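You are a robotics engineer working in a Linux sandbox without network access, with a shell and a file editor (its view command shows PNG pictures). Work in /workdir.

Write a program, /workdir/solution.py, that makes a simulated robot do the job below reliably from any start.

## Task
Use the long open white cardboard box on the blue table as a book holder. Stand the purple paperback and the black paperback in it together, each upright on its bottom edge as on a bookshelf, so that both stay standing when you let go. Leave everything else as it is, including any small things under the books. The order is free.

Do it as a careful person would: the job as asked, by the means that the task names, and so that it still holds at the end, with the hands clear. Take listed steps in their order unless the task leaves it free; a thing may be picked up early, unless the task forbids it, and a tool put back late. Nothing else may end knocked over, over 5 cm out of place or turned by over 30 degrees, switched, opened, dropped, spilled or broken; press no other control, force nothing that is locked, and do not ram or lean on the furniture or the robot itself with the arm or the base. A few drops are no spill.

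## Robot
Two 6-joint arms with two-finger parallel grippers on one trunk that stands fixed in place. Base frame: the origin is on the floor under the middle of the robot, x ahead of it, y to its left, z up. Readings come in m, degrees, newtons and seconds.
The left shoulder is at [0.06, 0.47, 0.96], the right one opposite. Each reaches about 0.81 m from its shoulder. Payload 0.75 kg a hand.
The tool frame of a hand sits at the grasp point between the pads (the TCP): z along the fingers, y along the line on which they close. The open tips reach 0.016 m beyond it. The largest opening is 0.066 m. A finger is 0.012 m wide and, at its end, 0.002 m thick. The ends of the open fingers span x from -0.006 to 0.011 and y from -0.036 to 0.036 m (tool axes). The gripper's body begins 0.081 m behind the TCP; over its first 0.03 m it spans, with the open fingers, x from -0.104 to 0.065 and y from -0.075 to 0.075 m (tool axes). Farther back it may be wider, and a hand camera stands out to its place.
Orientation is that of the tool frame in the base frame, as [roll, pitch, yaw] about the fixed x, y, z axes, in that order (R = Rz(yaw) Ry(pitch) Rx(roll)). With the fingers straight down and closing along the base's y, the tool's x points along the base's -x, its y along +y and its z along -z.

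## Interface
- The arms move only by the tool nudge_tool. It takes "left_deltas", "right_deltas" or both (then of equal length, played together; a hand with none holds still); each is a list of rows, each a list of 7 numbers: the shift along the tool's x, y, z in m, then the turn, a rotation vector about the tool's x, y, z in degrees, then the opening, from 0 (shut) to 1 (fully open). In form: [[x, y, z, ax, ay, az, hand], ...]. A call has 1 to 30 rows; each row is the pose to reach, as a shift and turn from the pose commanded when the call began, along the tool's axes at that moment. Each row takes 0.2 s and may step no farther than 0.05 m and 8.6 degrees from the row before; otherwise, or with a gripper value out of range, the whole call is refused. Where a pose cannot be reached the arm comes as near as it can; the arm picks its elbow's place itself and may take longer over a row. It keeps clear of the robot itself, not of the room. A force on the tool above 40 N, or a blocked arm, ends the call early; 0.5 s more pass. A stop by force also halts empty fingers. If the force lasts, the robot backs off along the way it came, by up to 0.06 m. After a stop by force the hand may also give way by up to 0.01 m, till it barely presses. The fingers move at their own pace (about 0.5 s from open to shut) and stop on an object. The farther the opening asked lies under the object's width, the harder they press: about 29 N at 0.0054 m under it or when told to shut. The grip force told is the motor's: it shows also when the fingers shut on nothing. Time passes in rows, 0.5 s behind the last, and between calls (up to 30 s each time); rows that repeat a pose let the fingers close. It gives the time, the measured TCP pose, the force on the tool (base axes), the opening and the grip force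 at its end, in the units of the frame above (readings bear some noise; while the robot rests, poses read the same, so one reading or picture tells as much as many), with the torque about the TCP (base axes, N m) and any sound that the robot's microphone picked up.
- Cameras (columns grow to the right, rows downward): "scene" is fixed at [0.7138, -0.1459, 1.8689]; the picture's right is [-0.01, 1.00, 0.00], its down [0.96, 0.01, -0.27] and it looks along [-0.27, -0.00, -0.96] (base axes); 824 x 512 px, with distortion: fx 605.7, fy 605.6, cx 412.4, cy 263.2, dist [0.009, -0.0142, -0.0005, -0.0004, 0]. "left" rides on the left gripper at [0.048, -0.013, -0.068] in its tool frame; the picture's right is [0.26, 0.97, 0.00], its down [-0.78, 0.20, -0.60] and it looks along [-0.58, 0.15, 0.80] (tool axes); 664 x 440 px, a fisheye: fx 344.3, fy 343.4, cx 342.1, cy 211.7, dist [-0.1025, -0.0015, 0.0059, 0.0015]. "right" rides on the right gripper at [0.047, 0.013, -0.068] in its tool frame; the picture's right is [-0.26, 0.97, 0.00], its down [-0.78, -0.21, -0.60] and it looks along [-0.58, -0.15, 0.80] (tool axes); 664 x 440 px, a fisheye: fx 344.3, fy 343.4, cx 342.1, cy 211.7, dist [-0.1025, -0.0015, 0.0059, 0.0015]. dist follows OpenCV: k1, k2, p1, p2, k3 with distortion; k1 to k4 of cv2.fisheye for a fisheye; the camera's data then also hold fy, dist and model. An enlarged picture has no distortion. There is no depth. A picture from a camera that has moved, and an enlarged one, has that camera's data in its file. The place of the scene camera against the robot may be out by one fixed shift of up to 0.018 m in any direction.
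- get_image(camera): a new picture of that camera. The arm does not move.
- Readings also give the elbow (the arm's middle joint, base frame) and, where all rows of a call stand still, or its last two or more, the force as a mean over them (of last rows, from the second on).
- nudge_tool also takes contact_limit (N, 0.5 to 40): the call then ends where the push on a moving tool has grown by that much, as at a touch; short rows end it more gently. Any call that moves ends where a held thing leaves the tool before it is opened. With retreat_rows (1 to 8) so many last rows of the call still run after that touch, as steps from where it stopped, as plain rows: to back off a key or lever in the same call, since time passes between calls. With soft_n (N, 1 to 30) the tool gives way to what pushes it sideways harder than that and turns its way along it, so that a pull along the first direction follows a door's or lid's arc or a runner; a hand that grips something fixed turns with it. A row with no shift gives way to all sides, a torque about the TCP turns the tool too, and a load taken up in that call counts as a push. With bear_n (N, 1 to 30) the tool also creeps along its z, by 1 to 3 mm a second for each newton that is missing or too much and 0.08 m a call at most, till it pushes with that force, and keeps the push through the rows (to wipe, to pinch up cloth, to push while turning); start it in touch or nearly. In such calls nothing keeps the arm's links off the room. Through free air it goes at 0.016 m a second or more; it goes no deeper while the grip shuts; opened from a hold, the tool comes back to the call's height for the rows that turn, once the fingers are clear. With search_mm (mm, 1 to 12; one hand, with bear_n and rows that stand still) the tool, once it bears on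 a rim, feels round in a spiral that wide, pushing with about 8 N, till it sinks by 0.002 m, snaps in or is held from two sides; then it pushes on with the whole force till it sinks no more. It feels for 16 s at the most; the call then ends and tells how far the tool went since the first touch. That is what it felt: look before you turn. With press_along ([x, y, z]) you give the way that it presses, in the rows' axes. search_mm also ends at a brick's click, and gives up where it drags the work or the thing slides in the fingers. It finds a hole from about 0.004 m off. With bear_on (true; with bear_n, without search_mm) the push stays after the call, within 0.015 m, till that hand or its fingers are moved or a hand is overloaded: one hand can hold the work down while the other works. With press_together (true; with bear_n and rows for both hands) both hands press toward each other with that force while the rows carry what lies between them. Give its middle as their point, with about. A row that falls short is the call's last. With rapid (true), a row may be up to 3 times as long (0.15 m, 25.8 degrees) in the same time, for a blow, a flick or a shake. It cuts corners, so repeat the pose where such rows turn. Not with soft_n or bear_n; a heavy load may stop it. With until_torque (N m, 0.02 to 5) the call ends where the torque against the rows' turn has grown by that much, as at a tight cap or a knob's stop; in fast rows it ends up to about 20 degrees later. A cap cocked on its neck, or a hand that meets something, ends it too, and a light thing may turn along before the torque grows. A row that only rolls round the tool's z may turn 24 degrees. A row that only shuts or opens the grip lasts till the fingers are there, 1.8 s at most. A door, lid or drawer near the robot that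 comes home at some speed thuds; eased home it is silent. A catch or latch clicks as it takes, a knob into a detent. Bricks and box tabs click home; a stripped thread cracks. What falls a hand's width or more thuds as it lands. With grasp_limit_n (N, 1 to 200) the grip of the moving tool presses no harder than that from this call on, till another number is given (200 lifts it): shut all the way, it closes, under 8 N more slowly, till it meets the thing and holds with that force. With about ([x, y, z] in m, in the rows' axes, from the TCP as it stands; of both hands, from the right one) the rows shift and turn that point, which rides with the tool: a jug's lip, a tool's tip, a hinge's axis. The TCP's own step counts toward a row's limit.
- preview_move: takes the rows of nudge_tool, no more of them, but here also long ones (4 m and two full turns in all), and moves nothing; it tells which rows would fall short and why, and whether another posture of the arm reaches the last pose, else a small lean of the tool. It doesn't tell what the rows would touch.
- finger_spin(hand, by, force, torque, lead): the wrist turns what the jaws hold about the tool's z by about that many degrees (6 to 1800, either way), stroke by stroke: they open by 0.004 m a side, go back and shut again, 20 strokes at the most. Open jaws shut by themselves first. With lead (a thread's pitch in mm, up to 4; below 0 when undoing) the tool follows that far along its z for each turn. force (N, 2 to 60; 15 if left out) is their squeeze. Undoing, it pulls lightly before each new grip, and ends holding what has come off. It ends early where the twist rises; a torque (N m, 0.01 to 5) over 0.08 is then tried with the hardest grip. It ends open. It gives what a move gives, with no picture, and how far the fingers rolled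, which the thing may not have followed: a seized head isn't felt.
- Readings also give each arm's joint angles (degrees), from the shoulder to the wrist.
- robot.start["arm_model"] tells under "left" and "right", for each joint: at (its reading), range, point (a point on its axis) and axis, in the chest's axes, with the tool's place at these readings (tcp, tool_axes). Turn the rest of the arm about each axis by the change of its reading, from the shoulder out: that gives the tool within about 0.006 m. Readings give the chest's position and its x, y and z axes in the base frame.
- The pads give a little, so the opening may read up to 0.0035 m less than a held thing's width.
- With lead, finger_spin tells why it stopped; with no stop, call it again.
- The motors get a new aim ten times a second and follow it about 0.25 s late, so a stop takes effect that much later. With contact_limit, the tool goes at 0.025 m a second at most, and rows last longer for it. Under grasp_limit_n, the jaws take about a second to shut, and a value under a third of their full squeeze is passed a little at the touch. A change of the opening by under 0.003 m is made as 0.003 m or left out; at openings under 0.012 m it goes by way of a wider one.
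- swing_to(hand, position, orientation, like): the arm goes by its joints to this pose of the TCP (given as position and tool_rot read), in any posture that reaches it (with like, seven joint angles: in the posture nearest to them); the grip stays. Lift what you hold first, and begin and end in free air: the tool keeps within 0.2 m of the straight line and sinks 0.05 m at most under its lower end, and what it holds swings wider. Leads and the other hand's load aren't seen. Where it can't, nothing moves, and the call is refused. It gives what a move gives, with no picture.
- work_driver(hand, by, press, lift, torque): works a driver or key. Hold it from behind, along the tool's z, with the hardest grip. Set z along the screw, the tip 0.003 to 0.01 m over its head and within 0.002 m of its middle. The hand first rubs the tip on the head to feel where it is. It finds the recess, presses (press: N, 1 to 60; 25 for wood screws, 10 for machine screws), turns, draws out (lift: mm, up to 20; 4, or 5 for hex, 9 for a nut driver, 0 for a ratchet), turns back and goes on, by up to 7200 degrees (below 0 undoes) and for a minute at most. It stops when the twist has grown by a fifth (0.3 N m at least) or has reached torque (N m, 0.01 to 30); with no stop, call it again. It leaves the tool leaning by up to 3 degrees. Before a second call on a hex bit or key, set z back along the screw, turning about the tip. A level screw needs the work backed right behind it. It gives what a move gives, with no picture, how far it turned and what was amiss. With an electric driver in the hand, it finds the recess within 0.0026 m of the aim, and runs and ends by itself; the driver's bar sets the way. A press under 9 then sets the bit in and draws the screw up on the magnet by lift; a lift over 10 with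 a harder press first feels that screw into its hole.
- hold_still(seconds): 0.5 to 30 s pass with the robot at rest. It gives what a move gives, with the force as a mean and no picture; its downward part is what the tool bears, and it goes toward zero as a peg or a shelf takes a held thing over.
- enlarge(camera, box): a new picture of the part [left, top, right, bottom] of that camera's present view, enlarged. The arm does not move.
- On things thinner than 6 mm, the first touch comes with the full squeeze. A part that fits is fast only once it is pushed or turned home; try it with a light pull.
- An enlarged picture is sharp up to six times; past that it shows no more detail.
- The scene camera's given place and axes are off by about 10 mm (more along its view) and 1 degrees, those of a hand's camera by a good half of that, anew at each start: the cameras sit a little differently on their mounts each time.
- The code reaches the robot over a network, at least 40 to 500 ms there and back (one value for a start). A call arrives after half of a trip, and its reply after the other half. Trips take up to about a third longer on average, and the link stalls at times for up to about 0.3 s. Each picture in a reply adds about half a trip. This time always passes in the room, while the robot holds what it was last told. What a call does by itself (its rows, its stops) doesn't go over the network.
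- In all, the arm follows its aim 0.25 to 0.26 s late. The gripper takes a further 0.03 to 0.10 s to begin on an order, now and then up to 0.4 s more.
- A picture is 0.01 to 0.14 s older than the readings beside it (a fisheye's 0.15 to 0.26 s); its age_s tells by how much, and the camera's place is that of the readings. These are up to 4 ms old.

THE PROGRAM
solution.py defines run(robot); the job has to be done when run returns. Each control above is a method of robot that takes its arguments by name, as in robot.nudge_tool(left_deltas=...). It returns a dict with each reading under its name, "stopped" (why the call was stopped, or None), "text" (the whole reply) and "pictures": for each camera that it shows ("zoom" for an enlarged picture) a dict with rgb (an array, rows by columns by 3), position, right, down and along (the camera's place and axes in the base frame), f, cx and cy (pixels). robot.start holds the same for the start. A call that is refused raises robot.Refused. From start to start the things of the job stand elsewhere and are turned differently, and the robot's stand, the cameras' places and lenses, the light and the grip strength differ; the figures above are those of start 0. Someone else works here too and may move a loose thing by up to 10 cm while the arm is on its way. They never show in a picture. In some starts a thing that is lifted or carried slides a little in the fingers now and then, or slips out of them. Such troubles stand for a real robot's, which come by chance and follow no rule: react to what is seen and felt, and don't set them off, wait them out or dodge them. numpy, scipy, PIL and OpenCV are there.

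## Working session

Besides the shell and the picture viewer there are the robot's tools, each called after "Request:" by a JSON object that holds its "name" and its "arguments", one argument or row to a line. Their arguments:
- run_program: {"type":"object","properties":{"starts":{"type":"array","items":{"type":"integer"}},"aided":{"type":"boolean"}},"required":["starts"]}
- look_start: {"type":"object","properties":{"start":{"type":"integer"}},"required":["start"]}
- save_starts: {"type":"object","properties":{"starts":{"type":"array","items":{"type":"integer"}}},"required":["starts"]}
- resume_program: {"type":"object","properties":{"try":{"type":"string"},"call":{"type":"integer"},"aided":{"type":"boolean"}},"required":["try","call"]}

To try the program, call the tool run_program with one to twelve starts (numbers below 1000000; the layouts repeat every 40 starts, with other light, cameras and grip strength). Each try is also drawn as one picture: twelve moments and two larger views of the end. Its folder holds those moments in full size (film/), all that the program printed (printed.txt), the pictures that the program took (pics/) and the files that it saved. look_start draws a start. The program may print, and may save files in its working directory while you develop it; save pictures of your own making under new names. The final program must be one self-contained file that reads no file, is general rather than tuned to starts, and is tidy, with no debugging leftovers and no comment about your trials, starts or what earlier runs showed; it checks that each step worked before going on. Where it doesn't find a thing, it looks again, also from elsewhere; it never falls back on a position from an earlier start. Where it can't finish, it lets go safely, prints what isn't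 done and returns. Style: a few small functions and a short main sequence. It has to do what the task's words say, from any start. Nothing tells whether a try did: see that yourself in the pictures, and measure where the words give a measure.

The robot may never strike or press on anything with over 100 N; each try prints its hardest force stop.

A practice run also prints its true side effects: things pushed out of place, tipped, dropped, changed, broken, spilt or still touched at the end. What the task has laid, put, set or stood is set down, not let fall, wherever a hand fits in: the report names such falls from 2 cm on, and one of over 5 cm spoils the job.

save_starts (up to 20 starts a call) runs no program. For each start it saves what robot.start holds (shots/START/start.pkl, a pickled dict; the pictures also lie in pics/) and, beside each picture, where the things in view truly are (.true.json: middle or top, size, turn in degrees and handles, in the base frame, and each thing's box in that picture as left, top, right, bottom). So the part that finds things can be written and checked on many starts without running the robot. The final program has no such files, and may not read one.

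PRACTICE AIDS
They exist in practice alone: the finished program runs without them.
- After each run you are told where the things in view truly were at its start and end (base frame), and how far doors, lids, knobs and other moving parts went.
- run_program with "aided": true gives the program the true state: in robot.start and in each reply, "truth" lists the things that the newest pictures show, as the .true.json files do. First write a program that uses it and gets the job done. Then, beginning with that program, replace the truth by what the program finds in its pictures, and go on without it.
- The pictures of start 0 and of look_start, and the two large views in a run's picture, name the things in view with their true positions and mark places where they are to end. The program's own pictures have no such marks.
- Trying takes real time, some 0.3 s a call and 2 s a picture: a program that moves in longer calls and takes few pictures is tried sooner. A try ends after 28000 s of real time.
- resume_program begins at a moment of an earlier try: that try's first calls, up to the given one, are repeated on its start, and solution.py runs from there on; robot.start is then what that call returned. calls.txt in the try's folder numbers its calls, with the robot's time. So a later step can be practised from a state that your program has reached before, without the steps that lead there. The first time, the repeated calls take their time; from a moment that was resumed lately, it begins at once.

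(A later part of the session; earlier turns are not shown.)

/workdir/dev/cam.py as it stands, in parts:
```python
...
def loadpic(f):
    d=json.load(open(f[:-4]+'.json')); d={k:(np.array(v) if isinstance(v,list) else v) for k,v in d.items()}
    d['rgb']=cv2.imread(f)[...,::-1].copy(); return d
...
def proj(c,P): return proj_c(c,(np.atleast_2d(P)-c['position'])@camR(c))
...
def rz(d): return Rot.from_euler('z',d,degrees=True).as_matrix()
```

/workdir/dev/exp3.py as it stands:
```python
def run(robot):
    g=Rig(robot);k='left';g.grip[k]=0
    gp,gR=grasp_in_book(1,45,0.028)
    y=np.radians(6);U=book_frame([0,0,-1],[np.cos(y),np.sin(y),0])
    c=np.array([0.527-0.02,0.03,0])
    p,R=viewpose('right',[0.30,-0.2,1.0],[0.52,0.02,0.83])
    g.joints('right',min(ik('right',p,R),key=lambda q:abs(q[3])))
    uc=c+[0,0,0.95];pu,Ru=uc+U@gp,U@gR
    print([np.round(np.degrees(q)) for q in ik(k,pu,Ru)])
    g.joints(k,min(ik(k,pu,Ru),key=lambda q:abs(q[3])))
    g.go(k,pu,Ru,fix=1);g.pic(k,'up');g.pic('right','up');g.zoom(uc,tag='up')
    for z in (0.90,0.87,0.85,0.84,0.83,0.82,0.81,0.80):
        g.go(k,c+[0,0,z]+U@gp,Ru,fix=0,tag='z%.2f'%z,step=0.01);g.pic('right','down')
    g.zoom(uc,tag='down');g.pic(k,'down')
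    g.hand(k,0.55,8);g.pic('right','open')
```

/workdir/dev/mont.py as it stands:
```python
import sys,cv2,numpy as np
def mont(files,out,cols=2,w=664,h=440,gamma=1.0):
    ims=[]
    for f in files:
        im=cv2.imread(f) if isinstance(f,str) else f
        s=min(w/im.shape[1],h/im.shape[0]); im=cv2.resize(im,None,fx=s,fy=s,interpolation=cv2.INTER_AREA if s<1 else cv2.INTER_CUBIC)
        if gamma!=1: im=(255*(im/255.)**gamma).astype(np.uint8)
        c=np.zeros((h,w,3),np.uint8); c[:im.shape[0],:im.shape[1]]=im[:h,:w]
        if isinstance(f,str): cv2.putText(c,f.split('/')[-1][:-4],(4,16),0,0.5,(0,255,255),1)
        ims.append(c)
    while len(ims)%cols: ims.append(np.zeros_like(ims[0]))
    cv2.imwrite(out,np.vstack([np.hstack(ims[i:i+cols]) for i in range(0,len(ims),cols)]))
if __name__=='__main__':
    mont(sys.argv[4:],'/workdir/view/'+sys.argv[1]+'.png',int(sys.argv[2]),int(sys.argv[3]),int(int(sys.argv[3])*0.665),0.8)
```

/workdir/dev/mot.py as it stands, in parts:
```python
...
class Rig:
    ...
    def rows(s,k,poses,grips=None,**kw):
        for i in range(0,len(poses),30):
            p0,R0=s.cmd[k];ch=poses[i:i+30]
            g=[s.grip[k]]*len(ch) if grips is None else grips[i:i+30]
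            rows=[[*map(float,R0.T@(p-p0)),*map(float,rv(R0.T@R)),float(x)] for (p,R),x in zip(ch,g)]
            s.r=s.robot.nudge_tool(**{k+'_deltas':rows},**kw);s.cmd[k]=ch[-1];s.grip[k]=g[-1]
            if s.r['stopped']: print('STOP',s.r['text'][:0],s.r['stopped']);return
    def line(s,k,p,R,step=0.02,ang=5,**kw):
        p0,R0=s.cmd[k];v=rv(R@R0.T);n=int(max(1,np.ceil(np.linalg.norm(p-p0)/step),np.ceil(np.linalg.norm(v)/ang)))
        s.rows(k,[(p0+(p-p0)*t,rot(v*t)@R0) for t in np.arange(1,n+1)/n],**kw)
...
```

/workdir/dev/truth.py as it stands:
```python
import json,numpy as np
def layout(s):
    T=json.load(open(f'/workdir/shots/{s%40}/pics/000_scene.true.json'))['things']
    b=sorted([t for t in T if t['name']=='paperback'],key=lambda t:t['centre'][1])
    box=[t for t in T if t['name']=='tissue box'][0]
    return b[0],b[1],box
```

Request:
{"name": "resume_program", "arguments": {
  "try": "runs/005_start0",
  "call": 25,
  "aided": true
}}

```text
start 0: the program crashed; ended at 40 s after 6 calls; force stops 0; side effects: paperback is still touched; picture: runs/006_start0/film.png
truly, at the start (base frame, m): paperback middle [0.551, -0.188, 0.799], turned 88.0 degrees; tissue box middle [0.527, 0.01, 0.756], turned 96.0 degrees; paperback middle [0.55, 0.307, 0.799], turned 88.0 degrees; power bank middle [0.55, 0.3, 0.746], turned -180.0 degrees
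truly, at the end (base frame, m): paperback middle [0.551, -0.188, 0.799], turned 88.0 degrees; tissue box middle [0.527, 0.01, 0.756], turned 96.0 degrees; paperback middle [0.528, 0.238, 0.902], turned 9.0 degrees; soap box middle [0.55, 0.3, 0.771], turned 180.0 degrees; power bank middle [0.55, 0.3, 0.746], turned 180.0 degrees; wallet middle [0.55, 0.3, 0.729], turned 180.0 degrees; soap box middle [0.55, -0.2, 0.771], turned 180.0 degrees; soap box middle [0.55, -0.2, 0.737], turned 180.0 degrees; back left wheel middle [0.728, 0.249, 0.754], turned to -0.0 degrees (shut 0.0, open 360.0); back left castor middle [0.748, 0.239, 0.754], turned to 2.2 degrees (shut 0.0, open 360.0); back right wheel middle [0.728, 0.545, 0.754], turned to 0.0 degrees (shut 0.0, open 360.0); back right castor middle [0.748, 0.555, 0.754], turned to -2.2 degrees (shut 0.0, open 360.0)
truly, parts that move: back left wheel turns from 0 (shut) to 360 (open) degrees: -0 at the start, -0 to -0 on the way, -0 at the end; back left castor turns from 0 (shut) to 360 (open) degrees: 2.2 at the start, 2.2 to 2.2 on the way, 2.2 at the end; back right wheel turns from 0 (shut) to 360 (open) degrees: 0 at the start, 0 to 0 on the way, 0 at the end; back right castor turns from 0 (shut) to 360 (open) degrees: -2.2 at the start, -2.2 to -2.2 on the way, -2.2 at the end
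joints right t 36.6 err [  0.9   2.7 -11.5] [-0.6  0.6 -0.1] q [ 49   1 116  -5  30  -7] F [10.5, 11.2, -3.3] w 0.066 0.1 
   wanted [ 49.  -1. 116.  -5.  31.  -8.]
[array([ 34.,  34.,  58.,  38.,  62., 119.]), array([  34.,   34.,   58., -142.,  -62.,  -61.])]
joints left t 37.6 err [-36.  205.5 -75.9] [  4.8 -46.4  -1.1] q [ 17   6 127 -71 -29 175] F [-5.3, 1.4, -7.8] w 0.0215 27.7 
   wanted [ 34.  34.  58.  38.  62. 119.]
go left t 38.5 err [-36.4 202.9 -74.4] [  4.2 -46.3  -0.9] q [ 18   6 127 -70 -29 175] F [-3.3, 3.2, -7.3] w 0.0215 27.9 
go left t 39.5 err [-37.2 198.7 -73.9] [  4.  -46.1  -0.6] q [ 18   6 127 -69 -29 175] F [-2.0, 2.8, -7.0] w 0.0215 27.4 
  pic left up [('pap', [0.551, -0.188, 0.799], 88.0, 90, [0.788, 0.81]), ('tis', [0.527, 0.01, 0.756], 96.0, 0, [0.72, 0.792]), ('pap', [0.528, 0.238, 0.902], 9.0, 46, [0.829, 0.975])]
  pic right up [('pap', [0.551, -0.188, 0.799], 88.0, 90, [0.788, 0.81]), ('tis', [0.527, 0.01, 0.756], 96.0, 0, [0.72, 0.792]), ('pap', [0.528, 0.238, 0.902], 9.0, 46, [0.829, 0.975])]
Traceback (most recent call last):
  File "solution.py", line 112, in run
    g.go(k,pu,Ru,fix=1);g.pic(k,'up');g.pic('right','up');g.zoom(uc,tag='up')
                                                          ~~~~~~^^^^^^^^^^^^^
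  File "solution.py", line 82, in zoom
    c=s.robot.start['pictures']['scene'];d=np.array(P)-c['position'];z=d@c['along']
      ~~~~~~~~~~~~~~~~~~~~~~~~~^^^^^^^^^
KeyError: 'scene'
```

```bash
cd /workdir/dev; cat ../runs/005_start0/calls.txt | sed -n 17,28p | tr '\n' ';'; python3 - <<'EOF'
s=open('mot.py').read()
s=s.replace("c=s.robot.start['pictures']['scene'];","c=s.scene=getattr(s,'scene',None) or s.robot.get_image(camera='scene')['pictures']['scene'];")
s=s.replace("            if s.r['stopped']: print","""            extra=[l for l in s.r['text'].split('\\n') if not l.startswith(('time_s','left_','right_','chest')) and 'joints allow' not in l]
            if extra: print('   TEXT',extra,[x for x in s.r if not x.startswith(('time_s','left_','right_','chest'))])
            if s.r['stopped']: print""")
open('mot.py','w').write(s)
EOF
cat kin.py mot.py exp3.py > ../solution.py
```

```text
17 24.8 s get_image;18 27.6 s nudge_tool;19 27.9 s get_image;20 28.3 s get_image;21 30.1 s nudge_tool;22 30.4 s get_image;23 30.8 s get_image;24 33.5 s nudge_tool;25 34.5 s nudge_tool;26 34.7 s get_image;27 35.1 s get_image;28 35.5 s enlarge;
```

Request:
{"name": "resume_program", "arguments": {
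  "try": "runs/005_start0",
  "call": 21,
  "aided": true
}}

```text
start 0: the program ran to its end; ended at 62 s after 29 calls; force stops 0; side effects: paperback is still touched; picture: runs/007_start0/film.png
truly, at the start (base frame, m): paperback middle [0.551, -0.188, 0.799], turned 88.0 degrees; tissue box middle [0.527, 0.01, 0.756], turned 96.0 degrees; paperback middle [0.55, 0.307, 0.799], turned 88.0 degrees; power bank middle [0.55, 0.3, 0.746], turned -180.0 degrees
truly, at the end (base frame, m): paperback middle [0.551, -0.188, 0.799], turned 88.0 degrees; tissue box middle [0.527, 0.01, 0.756], turned 96.0 degrees; paperback middle [0.499, 0.022, 0.812], turned 5.0 degrees; soap box middle [0.55, -0.2, 0.771], turned 180.0 degrees; soap box middle [0.55, 0.3, 0.771], turned 180.0 degrees; soap box middle [0.55, -0.2, 0.737], turned 180.0 degrees; power bank middle [0.55, 0.3, 0.746], turned 180.0 degrees; wallet middle [0.55, 0.3, 0.729], turned 180.0 degrees; back left wheel middle [0.733, 0.247, 0.753], turned to -0.0 degrees (shut 0.0, open 360.0); back left castor middle [0.754, 0.237, 0.754], turned to 2.4 degrees (shut 0.0, open 360.0)
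truly, parts that move: back left wheel turns from 0 (shut) to 360 (open) degrees: -0 at the start, -0 to -0 on the way, -0 at the end; back left castor turns from 0 (shut) to 360 (open) degrees: 2.2 at the start, 2.2 to 2.4 on the way, 2.4 at the end; back right wheel turns from 0 (shut) to 360 (open) degrees: 0 at the start, 0 to 0 on the way, 0 at the end; back right castor turns from 0 (shut) to 360 (open) degrees: -2.2 at the start, -2.2 to -2.2 on the way, -2.2 at the end
 0.974])]
z0.85 left t 50.4 err [1.1 0.6 0.2] [0.3 0.  0.4] q [ 34  39  69  45  49 107] F [4.2, -1.6, 4.1] w 0.0217 28.3 
  pic right down [('pap', [0.551, -0.188, 0.799], 88.0, 90, [0.788, 0.81]), ('tis', [0.527, 0.01, 0.756], 96.0, 0, [0.72, 0.792]), ('pap', [0.505, 0.028, 0.863], 5.0, 5, [0.772, 0.954])]
z0.84 left t 51.9 err [-1.5 -0.1  0.5] [ 0.2  0.2 -0.5] q [ 34  39  70  46  49 104] F [3.8, -1.8, 3.8] w 0.0217 28.2 
  pic right down [('pap', [0.551, -0.188, 0.799], 88.0, 90, [0.788, 0.81]), ('tis', [0.527, 0.01, 0.756], 96.0, 0, [0.72, 0.792]), ('pap', [0.502, 0.028, 0.853], 4.0, 6, [0.762, 0.944])]
z0.83 left t 53.5 err [-0.1 -1.2 -0.9] [-0.3  0.1 -0.1] q [ 34  40  71  48  48 103] F [2.8, -1.9, 3.5] w 0.0217 28.1 
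  pic right down [('pap', [0.551, -0.188, 0.799], 88.0, 90, [0.788, 0.81]), ('tis', [0.527, 0.01, 0.756], 96.0, 0, [0.72, 0.792]), ('pap', [0.504, 0.026, 0.842], 5.0, 6, [0.75, 0.934])]
z0.82 left t 54.9 err [ 0.9 -0.4  0.9] [-0.1 -0.1  0.2] q [ 34  41  72  49  46 102] F [3.1, -1.8, 3.5] w 0.0217 28.2 
  pic right down [('pap', [0.551, -0.188, 0.799], 88.0, 90, [0.788, 0.81]), ('tis', [0.527, 0.01, 0.756], 96.0, 0, [0.72, 0.792]), ('pap', [0.505, 0.027, 0.834], 5.0, 5, [0.743, 0.926])]
z0.81 left t 56.4 err [ 0.8  0.3 -1.1] [ 0.1 -0.3 -0. ] q [ 34  42  72  49  45 100] F [2.7, -2.6, 3.1] w 0.0217 28.0 
  pic right down [('pap', [0.551, -0.188, 0.799], 88.0, 90, [0.788, 0.81]), ('tis', [0.527, 0.01, 0.756], 96.0, 0, [0.72, 0.792]), ('pap', [0.505, 0.027, 0.823], 5.0, 5, [0.731, 0.914])]
z0.80 left t 57.8 err [ 0.2 -0.4  0.8] [0.1 0.4 0.1] q [ 34  43  72  50  45 100] F [4.3, -2.0, 4.6] w 0.0217 27.7 
  pic right down [('pap', [0.551, -0.188, 0.799], 88.0, 90, [0.788, 0.81]), ('tis', [0.527, 0.01, 0.756], 96.0, 0, [0.72, 0.792]), ('pap', [0.504, 0.026, 0.814], 5.0, 6, [0.723, 0.906])]
  pic zoom down [('pap', [0.551, -0.188, 0.799], 88.0, 90, [0.788, 0.81]), ('tis', [0.527, 0.01, 0.756], 96.0, 0, [0.72, 0.792]), ('pap', [0.504, 0.026, 0.814], 5.0, 6, [0.723, 0.906])]
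  pic left down [('pap', [0.551, -0.188, 0.799], 88.0, 90, [0.788, 0.81]), ('tis', [0.527, 0.01, 0.756], 96.0, 0, [0.72, 0.792]), ('pap', [0.504, 0.026, 0.814], 5.0, 6, [0.723, 0.906])]
hand left t 62.0 err [-0.6  2.3 10. ] [ 0.7 -1.5 -0.2] q [34 43 73 51 45 99] F [-12.9, 6.9, 1.4] w 0.0365 0.3 
  pic right open [('pap', [0.551, -0.188, 0.799], 88.0, 90, [0.788, 0.81]), ('tis', [0.527, 0.01, 0.756], 96.0, 0, [0.72, 0.792]), ('pap', [0.499, 0.022, 0.812], 5.0, 2, [0.723, 0.902])]
```

```bash
cd /workdir/dev; R=../runs/007_start0; sed -e "s/('pap', \[0.551, -0.188.*0.792\]), //" $R/printed.txt | head -14 | cut -c1-260; ls $R/pics/*.png | xargs -n1 basename | tr '\n' ' '; P=($(ls $R/pics/*.png | grep -v 000_)); python3 mont.py a 3 600 ${P[0]} ${P[1]} ${P[3]} ${P[11]} ${P[12]} ${P[13]}
```

```text
joints right t 32.3 err [  1.7   2.3 -12.9] [-0.7  0.9  0. ] q [ 49   1 115  -4  30  -8] F [10.5, 11.2, -3.3] w 0.066 0.1 
   wanted [ 49.  -1. 116.  -5.  31.  -8.]
[array([ 34.,  34.,  58.,  38.,  62., 119.]), array([  34.,   34.,   58., -142.,  -62.,  -61.])]
joints left t 41.0 err [-4.6  3.4  4.7] [ 1.4 -1.3 -0. ] q [ 34  33  59  36  61 120] F [-8.6, 6.5, -2.9] w 0.0217 28.4 
   wanted [ 34.  34.  58.  38.  62. 119.]
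go left t 42.0 err [-2.  -0.9 -0.9] [ 0.2 -0.1 -0.1] q [ 34  34  58  38  61 119] F [-23.1, 13.4, -8.2] w 0.0217 28.6 
go left t 43.1 err [ 0.2 -1.1  0.9] [ 0.  -0.1 -0.1] q [ 34  35  57  38  62 119] F [-23.1, 14.2, -8.6] w 0.0217 28.1 
  pic left up [('pap', [0.504, 0.028, 0.962], 5.0, 5, [0.871, 1.053])]
  pic right up [('pap', [0.504, 0.028, 0.963], 5.0, 5, [0.872, 1.054])]
  pic zoom up [('pap', [0.504, 0.028, 0.963], 5.0, 5, [0.872, 1.054])]
z0.90 left t 46.7 err [ 2.8 -0.3  6.4] [-0.5 -0.3 -0.4] q [ 34  36  63  42  56 112] F [3.7, -3.9, 4.1] w 0.0217 28.5 
  pic right down [('pap', [0.507, 0.028, 0.918], 4.0, 5, [0.827, 1.01])]
z0.87 left t 48.6 err [2.7 1.2 0.6] [-0.5 -0.2  0.4] q [ 34  37  68  45  51 108] F [3.9, -2.4, 4.1] w 0.0217 28.6 
  pic right down [('pap', [0.506, 0.029, 0.882], 5.0, 5, [0.791, 0.974])]
034_left.png 035_right.png 036_scene.png 037_zoom.png 039_right.png 041_right.png 044_right.png 046_right.png 048_right.png 050_right.png 053_right.png 055_right.png 056_zoom.png 057_left.png 060_right.png 
```

View /workdir/view/a.png

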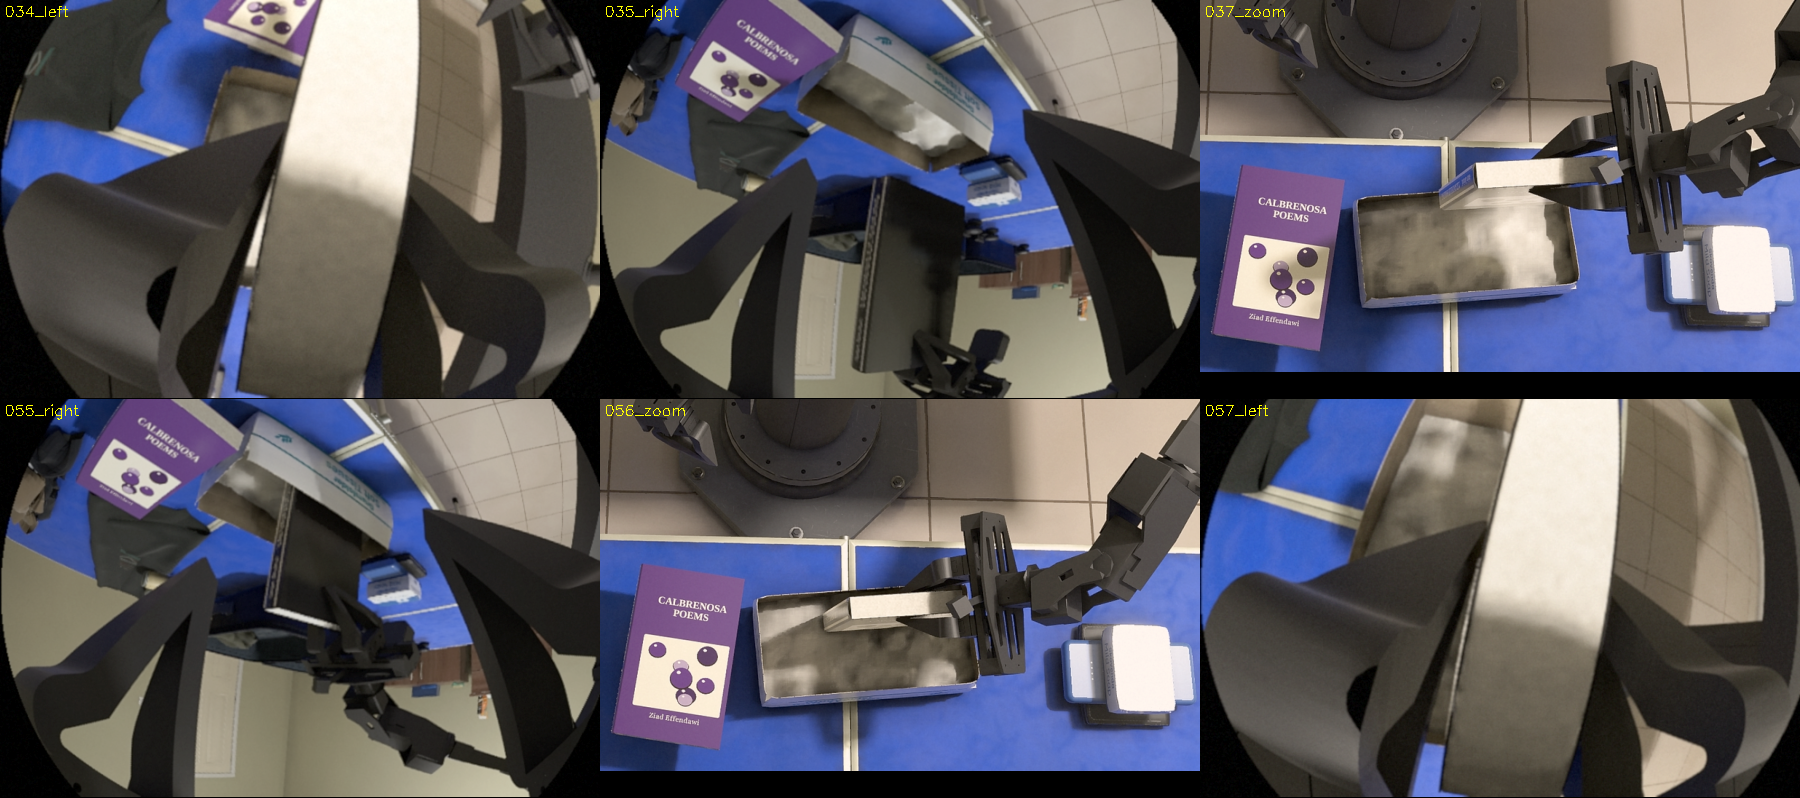

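```bash
cd /workdir/dev; cat > rect.py <<'EOF'
from cam import *; from truth import *; from mont import mont
import pickle
ims=[]
def top(c,z,cx,cy,yaw,hw,hh,st):
    u,v=np.meshgrid(np.arange(-hw,hw+1e-9,st),np.arange(-hh,hh+1e-9,st))
    P=np.stack([v,u,0*u],-1).reshape(-1,3)@rz(yaw).T+[cx,cy,z]
    uv=proj(c,P).reshape(*u.shape,2).astype(np.float32)
    return cv2.remap(c['rgb'],uv[...,0],uv[...,1],cv2.INTER_CUBIC)
c=loadpic('../runs/007_start0/pics/056_zoom.png')
a=top(c,0.81,0.562,-0.172,-7,0.075,0.105,0.0003)
c=loadpic('../runs/005_start0/pics/012_zoom.png')
b=top(c,0.81,0.56,0.328,3,0.075,0.105,0.0003)
c=loadpic('../runs/003_start0/pics/001_zoom.png')
d=top(c,0.792,0.535,0.022,96,0.075,0.13,0.0003)[80:781]
m=np.hstack([a,b,d])[...,::-1].copy()
for x in range(0,m.shape[1],100): cv2.line(m,(x,0),(x,10),(0,255,0))
cv2.imwrite('../view/a.png',m);print(m.shape,c['rgb'].shape)
EOF
python3 rect.py
```

```text
(701, 1503, 3) (511, 824, 3)
```

View /workdir/view/a.png

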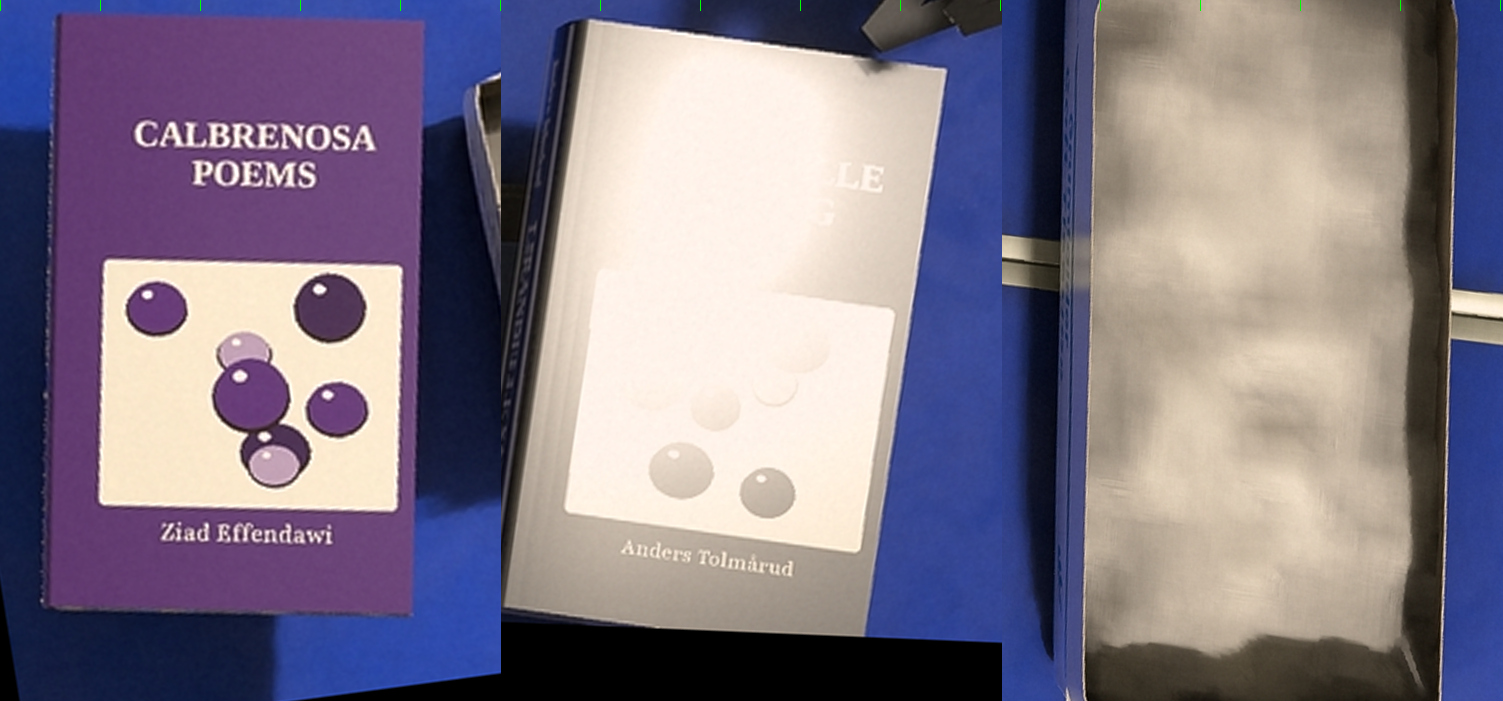

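```bash
cd /workdir/dev; cat > p0_head.py <<'EOF'
"""Stand the purple and the black paperback upright in the open white box.

Poses are 4x4 matrices in the base frame. A book's frame has x toward its bottom
edge, y toward its fore-edge and z out of its front cover. The box's frame lies on
the table under its middle, with x along its length.
"""
import itertools
import warnings

import cv2
import numpy as np
from scipy.spatial import cKDTree
from scipy.spatial.transform import Rotation

TABLE = 0.72
BOOK = np.array([0.178, 0.112, 0.022])
COVER_PICTURE = (-0.0155, 0.0584, -0.039, 0.0506)
BOX = np.array([0.226, 0.108, 0.072])
UP = np.array([0.0, 0.0, 1.0])


# ---------------------------------------------------------------- geometry

def pose(position=(0, 0, 0), turn=(0, 0, 0)):
    """A pose from a position and a rotation vector in degrees."""
    result = np.eye(4)
    result[:3, :3] = Rotation.from_rotvec(turn, degrees=True).as_matrix()
    result[:3, 3] = position
    return result


def frame(position, z, x):
    """A pose with the given z axis and an x axis as near to x as it can be."""
    z = np.asarray(z, float) / np.linalg.norm(z)
    y = np.cross(z, x)
    y /= np.linalg.norm(y)
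    result = pose(position)
    result[:3, :3] = np.column_stack([np.cross(y, z), y, z])
    return result


def inv(p):
    return np.linalg.inv(p)


def place(p, points):
    return np.asarray(points) @ p[:3, :3].T + p[:3, 3]


def turn_of(p):
    return Rotation.from_matrix(p[:3, :3]).as_rotvec(degrees=True)


def apart(a, b):
    """Distance (m) and angle (degrees) between two poses."""
    step = inv(a) @ b
    return np.linalg.norm(step[:3, 3]), np.linalg.norm(turn_of(step))


def heading(direction):
    return np.degrees(np.arctan2(direction[1], direction[0]))


EOF
cat > p1_see.py <<'EOF'
# ---------------------------------------------------------------- pictures

class View:
    """A picture together with its camera."""

    def __init__(self, picture):
        self.data = picture
        self.rgb = picture["rgb"]
        self.camera = frame(picture["position"], picture["along"], picture["right"])
        self.hidden = np.zeros(self.rgb.shape[:2], np.uint8)
        self._edges = None

    def pixels(self, points):
        """Where points of the base frame lie in the picture."""
        x, y, z = np.moveaxis(place(inv(self.camera), points), -1, 0)
        k = self.data.get("dist")
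        if self.data.get("model") == "fisheye":
            radius = np.hypot(x, y) + 1e-9
            angle = np.minimum(np.arctan2(radius, z), 1.4)
            scale = angle * np.polyval([k[3], k[2], k[1], k[0], 1], angle ** 2) / radius
        else:
            scale = 1 / np.maximum(z, 1e-3)
            if k is not None:
                r2 = np.minimum((x * x + y * y) * scale ** 2, 1.5)
                scale = scale * np.polyval([k[4], k[1], k[0], 1], r2)
        f = self.data["f"]
        return np.stack([f * x * scale + self.data["cx"],
                         self.data.get("fy", f) * y * scale + self.data["cy"]], -1)

    def shows(self, pixels):
        """Which pixels lie inside the picture and are not hidden by the robot."""
        height, width = self.hidden.shape
        column = np.clip(pixels[..., 0], 0, width - 1).astype(int)
        row = np.clip(pixels[..., 1], 0, height - 1).astype(int)
        inside = (column > 2) & (column < width - 3) & (row > 2) & (row < height - 3)
        return inside & (self.hidden[row, column] == 0)

    def hide(self, corners):
        """Mark the outline of a convex part of the robot as hiding what is behind it."""
        first, second = np.triu_indices(len(corners), 1)
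        points = np.linspace(corners[first], corners[second], 7).reshape(-1, 3)
        points = points[place(inv(self.camera), points)[:, 2] > 0.004]
        if len(points) > 2:
            outline = cv2.convexHull(np.clip(self.pixels(points), -3000, 3000).astype(np.int32))
            cv2.fillConvexPoly(self.hidden, outline, 1)

    def edges(self):
        """Points on straight edges, their unit normals and a search tree over both."""
        if self._edges is None:
            points, normals = edge_points(self.rgb)
            free = self.shows(points)
            points, normals = points[free], normals[free]
            self._edges = points, normals, cKDTree(edge_key(points, normals))
        return self._edges


def edge_key(points, normals):
    """Coordinates in which edge points are near if both place and direction agree."""
    nx, ny = normals[..., 0], normals[..., 1]
    return np.stack([points[..., 0], points[..., 1], 30 * (nx * nx - ny * ny), 60 * nx * ny], -1)


def edge_points(rgb):
    image = cv2.GaussianBlur((rgb.astype(np.float32) / 255 + 0.02) ** 0.6, (0, 0), 1.1)
    gx, gy = (cv2.Sobel(image, cv2.CV_32F, *d, scale=0.125) for d in ((1, 0), (0, 1)))
    strength = np.sqrt((gx * gx + gy * gy).sum(2))
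    xx, yy, xy = (cv2.GaussianBlur((a * b).sum(2), (0, 0), 2.5) for a, b in ((gx, gx), (gy, gy), (gx, gy)))
    straightness = np.hypot(xx - yy, 2 * xy) / (xx + yy + 1e-12)
    row, column = np.nonzero((strength > max(0.008, 2.5 * np.median(strength))) & (straightness > 0.8))
    angle = 0.5 * np.arctan2(2 * xy, xx - yy)[row, column]
    points, normals = np.column_stack([column, row]), np.column_stack([np.cos(angle), np.sin(angle)])
    before, here, after = (map_coordinates(strength, (points + s * normals).T[::-1], order=1, mode="nearest")
                           for s in (-1, 0, 1))
    peak = (here > before) & (here >= after)
    offset = 0.5 * (before - after)[peak] / (before + after - 2 * here)[peak]
    return points[peak] + offset[:, None] * normals[peak], normals[peak]


# ---------------------------------------------------------------- shapes and their fit

def outline(segments, spacing):
    """Sample (start, end, normal, normal) edges: points, directions and both faces' normals."""
    rows = []
    for start, end, *normals in np.array(segments, float):
        length = np.linalg.norm(end - start)
        count = max(4, int(length / spacing))
        for share in np.linspace(0.002 / length, 1 - 0.002 / length, 2 * count + 1)[1::2]:
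            rows.append([start + share * (end - start), (end - start) / length, *normals])
    return np.array(rows).transpose(1, 0, 2)


def cuboid_edges(size):
    for along in range(3):
        a, b, c = np.roll(np.eye(3), -along, axis=0)
        for first, second in itertools.product((b, -b), (c, -c)):
            yield (first + second - a) * size / 2, (first + second + a) * size / 2, first, second


def level_rectangle(x0, x1, y0, y1, z):
    corners = [(x0, y0, z), (x1, y0, z), (x1, y1, z), (x0, y1, z)]
    return [(corners[i - 1], corners[i], UP, UP) for i in range(4)]


BOOK_SHAPE = outline([*cuboid_edges(BOOK), *level_rectangle(*COVER_PICTURE, BOOK[2] / 2)], 0.006)
BOX_SHAPE = outline(level_rectangle(-BOX[0] / 2, BOX[0] / 2, -BOX[1] / 2, BOX[1] / 2, BOX[2]), 0.005)


def moved(guess, steps):
    """Poses reached from guess by steps (shift in m, turn in degrees) in its own axes."""
    result = np.tile(np.eye(4), (len(steps), 1, 1))
    result[:, :3, :3] = Rotation.from_rotvec(steps[:, 3:], degrees=True).as_matrix()
    result[:, :3, 3] = steps[:, :3]
    return guess @ result


def match(view, shape, poses, reach):
    """Pair a shape's visible edge points, for many poses, with the picture's edges.

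    Gives each point's offset from its partner (pixels), its slope with the pose,
    whether it should be seen, and whether it has a partner within reach.
    """
    points, directions, first, second = shape
    turns, shifts = poses[:, :3, :3].transpose(0, 2, 1), poses[:, None, :3, 3]
    world = points @ turns + shifts
    pixels = view.pixels(world)
    slopes = np.stack([view.pixels(world + 1e-4 * turns[:, None, i]) - pixels for i in range(3)], -1) * 1e4
    tangents = np.einsum("hnij,nj->hni", slopes, directions)
    normals = tangents[..., ::-1] * (1, -1) / (np.linalg.norm(tangents, axis=-1, keepdims=True) + 1e-9)
    rays = (view.camera[:3, 3] - world) @ poses[:, :3, :3]
    facing = np.maximum((rays * first).sum(-1), (rays * second).sum(-1)) / np.linalg.norm(rays, axis=-1)
    seen = (facing > 0.02) & view.shows(pixels)
    edge, edge_normal, tree = view.edges()
    partner = np.full(seen.shape, len(edge))
    partner[seen] = tree.query(edge_key(pixels[seen], normals[seen]), distance_upper_bound=reach + 3)[1]
    paired = partner < len(edge)
    offsets = ((np.vstack([edge, (0, 0)])[partner] - pixels) * normals).sum(-1)
    by_shift = np.einsum("hni,hnij->hnj", normals, slopes)
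    return offsets, np.concatenate([by_shift, np.radians(np.cross(points, by_shift))], -1), seen, paired


def fit(view, shape, guess, spread, tolerance=1.5, starts=160):
    """The pose near guess at which a shape's edges lie on the picture's edges.

    spread is the guess's doubt along and about its own axes (m, degrees). Many
    starts are refined and thinned out; gives the best and the share of edges found.
    """
    spread = np.asarray(spread, float)
    steps = np.random.default_rng(0).normal(size=(starts, 6)) * spread
    steps[0] = 0
    for reach, keep in ((24, 1), (16, 1), (12, 0.6), (8, 1), (6, 0.5), (4, 1), (3, 0.4), (2, 1), (2, 1), (2, 0)):
        reach = max(reach, 1.5 * tolerance)
        offsets, slopes, seen, paired = match(view, shape, moved(guess, steps), reach)
        weights = paired * np.exp(-(offsets / reach) ** 2) / (4 * reach ** 2)
        weighted = slopes.transpose(0, 2, 1) * weights[:, None]
        normal = weighted @ slopes + np.diag(spread ** -2)
        pull = (weighted @ offsets[..., None])[..., 0] - steps / spread ** 2
        hits = (paired * np.exp(-0.5 * (offsets / max(tolerance, reach / 2)) ** 2)).sum(1)
        share = hits / (seen.sum(1) + 10)
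        merit = share - 0.004 * ((steps / spread) ** 2).sum(1)
        best = np.argsort(-merit)[:max(1, int(keep * len(steps)))]
        steps = (steps + np.linalg.solve(normal, pull[..., None])[..., 0])[best]
    return moved(guess, steps)[0], share[best[0]]


# ---------------------------------------------------------------- finding things on the table

MAP_STEP, MAP_CELLS, MAP_MIDDLE = 0.003, 400, np.array([0.55, 0.0])


def map_points(cells, angle):
    """Base x, y of cells (row, column) of a map of the table turned by angle."""
    turn = pose(turn=(0, 0, angle))[:2, :2]
    return MAP_MIDDLE + (np.asarray(cells) - (MAP_CELLS - 1) / 2) * MAP_STEP @ turn.T


def table_map(view, height):
    """The picture seen from straight above at that height, and which cells it covers."""
    flat = map_points(np.moveaxis(np.indices((MAP_CELLS, MAP_CELLS)), 0, -1), 0)
    pixels = view.pixels(np.dstack([flat, np.full(flat.shape[:2], height)])).astype(np.float32)
    smooth = cv2.GaussianBlur(view.rgb, (0, 0), 0.8).astype(np.float32) / 255
    return cv2.remap(smooth, pixels, None, cv2.INTER_LINEAR), view.shows(pixels).astype(np.float32)


def colours(image):
    """How blue, purple and bright each cell is, from 0 to 1."""
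    red, green, blue = np.moveaxis(image, -1, 0) + 0.02
    is_blue = np.clip((blue / red - 1.6) / 0.5, 0, 1)
    is_purple = np.clip((np.minimum(red, blue) / green - 1.1) / 0.15, 0, 1)
    return is_blue, is_purple, np.clip((green / np.percentile(green, 90) - 0.3) / 0.3, 0, 1)


def rectangles(image, covered, size, inside, count=6):
    """The best places (x, y, heading) for a rectangle with edges round it and that filling."""
    length, width = (np.asarray(size[:2]) / MAP_STEP / 2).round().astype(int)
    layers = np.dstack([(image + 0.02) ** 0.6, covered, inside, colours(image)[0]])
    merits, angles = np.full(covered.shape, -9.0, np.float32), np.zeros(covered.shape)
    for angle in range(-90, 90, 3):
        turning = cv2.getRotationMatrix2D([(MAP_CELLS - 1) / 2] * 2, angle, 1)
        turned = cv2.warpAffine(layers, turning, covered.shape)
        known, filling, is_blue = np.moveaxis(turned[..., 3:], -1, 0)
        merit = cv2.blur(np.where(known > 0.99, filling, 0.3), (2 * width - 5, 2 * length - 5))
        for axis, offset, window in ((0, length, (2 * width, 1)), (1, width, (1, 2 * length))):
            step = np.linalg.norm(np.gradient(turned[..., :3], axis=axis), axis=2)
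            step = cv2.dilate(np.minimum(step / 0.06, 1), np.ones((3, 3)))
            step, beside = (cv2.blur(np.where(known > 0.99, a, 0.3), window) for a in (step, is_blue))
            for sign in (1, -1):
                merit += 0.25 * np.roll(step, sign * offset, axis) + 0.1 * np.roll(beside, sign * (offset + 9), axis)
        merit = cv2.warpAffine(merit, turning, covered.shape, flags=cv2.INTER_LINEAR | cv2.WARP_INVERSE_MAP)
        angles[merit > merits] = angle
        merits = np.maximum(merit, merits)
    found = []
    for _ in range(count):
        cell = np.unravel_index(merits.argmax(), merits.shape)
        found.append((merits[cell], *map_points(cell, 0), -angles[cell]))
        cv2.circle(merits, (int(cell[1]), int(cell[0])), 14, -9, -1)
    return found


EOF
sed -i 's/^from scipy.spatial import cKDTree/from scipy.ndimage import map_coordinates\nfrom scipy.spatial import cKDTree/' p0_head.py
cat > t_rect.py <<'EOF'
exec(open('p0_head.py').read()+open('p1_see.py').read())
from truth import *; import pickle,time
for s in range(40):
    d=pickle.load(open(f'../shots/{s}/start.pkl','rb'));v=View(d['pictures']['scene']);T=layout(s);t0=time.time()
    im,cov=table_map(v,0.80);bl,pu,br=colours(im)
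    out=[]
    for t,size,ins in((T[0],BOOK,(1-bl)*0.4+pu),(T[1],BOOK,(1-bl)*(1-pu)),(T[2],BOX,(1-bl)*(1-pu)*(0.5+0.5*br))):
        F=rectangles(im,cov,size,ins)
        e=[np.hypot(f[1]-t['centre'][0],f[2]-t['centre'][1]) for f in F];i=int(np.argmin(e))
        oth=max(f[0] for j,f in enumerate(F) if j!=i and np.hypot(f[1]-T[2]['centre'][0],f[2]-T[2]['centre'][1])>0.08*(t is not T[2]))
        out.append('#%d %.2f/%.2f e%3d a%4d'%(i,F[i][0],oth,e[i]*1000,F[i][3] if t is not T[2] else (F[i][3]-t['yaw']+90)%180-90))
    print('%2d'%s,' | '.join(out),'%.1fs'%(time.time()-t0))
EOF
python3 t_rect.py
```

```text
 0 #0 2.35/1.88 e  9 a  -9 | #0 2.31/2.09 e 14 a  -6 | #0 2.30/2.04 e 15 a   3 2.1s
 1 #0 2.32/1.90 e  9 a  -9 | #0 2.28/2.09 e  8 a  -6 | #0 2.23/2.07 e 14 a   0 2.2s
 2 #0 2.37/1.87 e 18 a  -9 | #0 2.34/2.10 e 14 a  -6 | #0 2.31/2.03 e 21 a  -2 2.2s
 3 #3 1.79/2.43 e 19 a  84 | #0 2.33/2.14 e 51 a  -3 | #1 1.91/2.32 e 51 a   4 2.1s
 4 #0 2.23/1.84 e  9 a  -9 | #0 2.31/2.09 e  8 a  -6 | #0 2.38/2.11 e  8 a   0 2.1s
 5 #0 2.30/1.86 e 25 a  -9 | #0 2.25/2.08 e 36 a  -6 | #0 2.36/2.08 e 43 a  -3 2.1s
 6 #0 2.44/1.90 e 17 a  -9 | #0 2.40/1.94 e 13 a  -6 | #0 2.28/2.06 e  7 a   0 2.0s
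 7 #0 2.37/1.87 e 22 a  -6 | #0 2.36/2.06 e 21 a  -3 | #0 2.29/2.08 e 39 a   2 2.0s
 8 #0 2.40/1.98 e  8 a  -6 | #1 2.14/2.05 e 13 a   0 | #0 2.39/2.00 e 10 a   0 1.9s
 9 #0 2.39/1.93 e 15 a  -9 | #3 2.02/2.07 e 13 a  -9 | #0 2.37/1.93 e 34 a  -2 1.9s
10 #5 1.67/2.43 e 22 a -12 | #0 2.37/2.02 e 30 a  -6 | #0 2.31/1.99 e 44 a   1 2.0s
11 #0 2.37/1.88 e 17 a  -9 | #0 2.24/2.06 e 10 a  -6 | #0 2.36/1.96 e 14 a   3 2.0s
12 #1 1.91/2.44 e 10 a   3 | #1 2.17/1.99 e 26 a  -3 | #0 2.24/1.94 e 37 a  -1 2.0s
13 #0 2.38/1.85 e 17 a  -9 | #0 2.29/2.01 e 35 a  -3 | #0 2.17/1.90 e 30 a   1 2.0s
14 #0 2.37/1.86 e 13 a  -6 | #0 2.34/2.00 e 12 a  -3 | #0 2.28/2.02 e  9 a   1 2.0s
15 #0 2.37/1.85 e  8 a  -9 | #0 2.29/2.04 e 13 a  -3 | #0 2.28/2.09 e 14 a   3 2.0s
16 #0 2.34/1.88 e 12 a  -9 | #1 2.20/2.07 e 10 a   0 | #0 2.32/2.00 e 30 a   1 2.1s
17 #0 2.35/1.85 e  8 a  -9 | #0 2.32/1.97 e  3 a  -6 | #0 2.28/2.01 e 15 a  -2 2.1s
18 #1 1.82/2.36 e 21 a  84 | #0 2.40/1.99 e 19 a  -3 | #0 2.30/1.99 e 14 a  -1 2.1s
19 #0 2.43/1.92 e 22 a  -6 | #0 2.33/1.95 e 19 a  -3 | #0 2.33/1.99 e 36 a   1 2.0s
20 #4 1.68/2.37 e 19 a -48 | #0 2.28/2.07 e 26 a  -6 | #0 2.22/2.01 e  7 a   0 2.0s
21 #0 2.27/1.80 e 23 a  -9 | #0 2.37/1.98 e 28 a  -3 | #0 2.21/1.97 e 28 a  -1 2.1s
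22 #1 1.91/2.39 e 14 a  -9 | #0 2.31/2.07 e 22 a   0 | #4 1.91/2.32 e 19 a  -4 2.1s
23 #0 2.34/1.88 e 10 a  -9 | #0 2.22/2.06 e 18 a  -6 | #0 2.23/1.99 e 36 a   0 2.0s
24 #0 2.35/1.87 e 10 a  -9 | #4 2.02/2.32 e 23 a -48 | #0 2.31/2.05 e 11 a   1 2.1s
25 #0 2.38/1.97 e 11 a  -9 | #0 2.30/2.05 e 14 a  -6 | #0 2.25/2.07 e 20 a  -1 2.1s
26 #0 2.38/1.93 e 25 a  -9 | #0 2.32/2.07 e 28 a  -3 | #0 2.30/1.98 e 34 a   0 2.2s
27 #1 1.79/2.42 e 29 a  90 | #0 2.35/2.04 e 43 a  -6 | #0 2.20/1.88 e 53 a   0 2.1s
28 #0 2.36/1.93 e  7 a  -9 | #0 2.32/2.02 e  8 a   0 | #0 2.34/2.05 e  8 a  -5 2.2s
29 #0 2.37/1.88 e 15 a  -6 | #2 2.06/2.32 e 20 a  84 | #0 2.18/2.04 e 11 a   1 2.1s
30 #0 2.21/1.95 e 21 a  -9 | #0 2.30/2.02 e  6 a  -6 | #0 2.25/2.13 e 16 a  -4 2.1s
31 #0 2.43/1.85 e  6 a  -9 | #0 2.34/2.05 e 11 a  -6 | #0 2.22/2.03 e  9 a  -2 2.0s
32 #0 2.42/1.83 e 10 a  -6 | #0 2.34/2.07 e  9 a  -3 | #0 2.34/2.03 e 20 a  -1 2.0s
33 #0 2.36/1.92 e 14 a  -6 | #0 2.35/2.00 e 16 a   0 | #0 2.21/2.04 e 21 a   1 2.0s
34 #0 2.36/1.87 e 20 a  -9 | #1 2.17/1.97 e 19 a  -6 | #0 2.39/1.98 e 20 a  -2 2.1s
35 #5 1.64/2.34 e 20 a  27 | #0 2.35/2.04 e 14 a   0 | #0 2.32/2.06 e 19 a   0 2.2s
36 #2 1.88/2.37 e 20 a  -6 | #0 2.32/2.04 e 28 a  -3 | #0 2.11/1.90 e 26 a  -1 2.3s
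37 #0 2.36/1.86 e 14 a  -9 | #0 2.39/1.96 e 21 a  -3 | #0 2.31/2.04 e 30 a   1 2.3s
38 #0 2.42/1.88 e 24 a  -9 | #0 2.35/2.09 e 12 a  -6 | #0 2.25/2.05 e 15 a   2 2.1s
39 #0 2.40/1.85 e 15 a  -9 | #0 2.36/2.06 e 15 a  -3 | #0 2.36/2.05 e 12 a   1 2.2s
```

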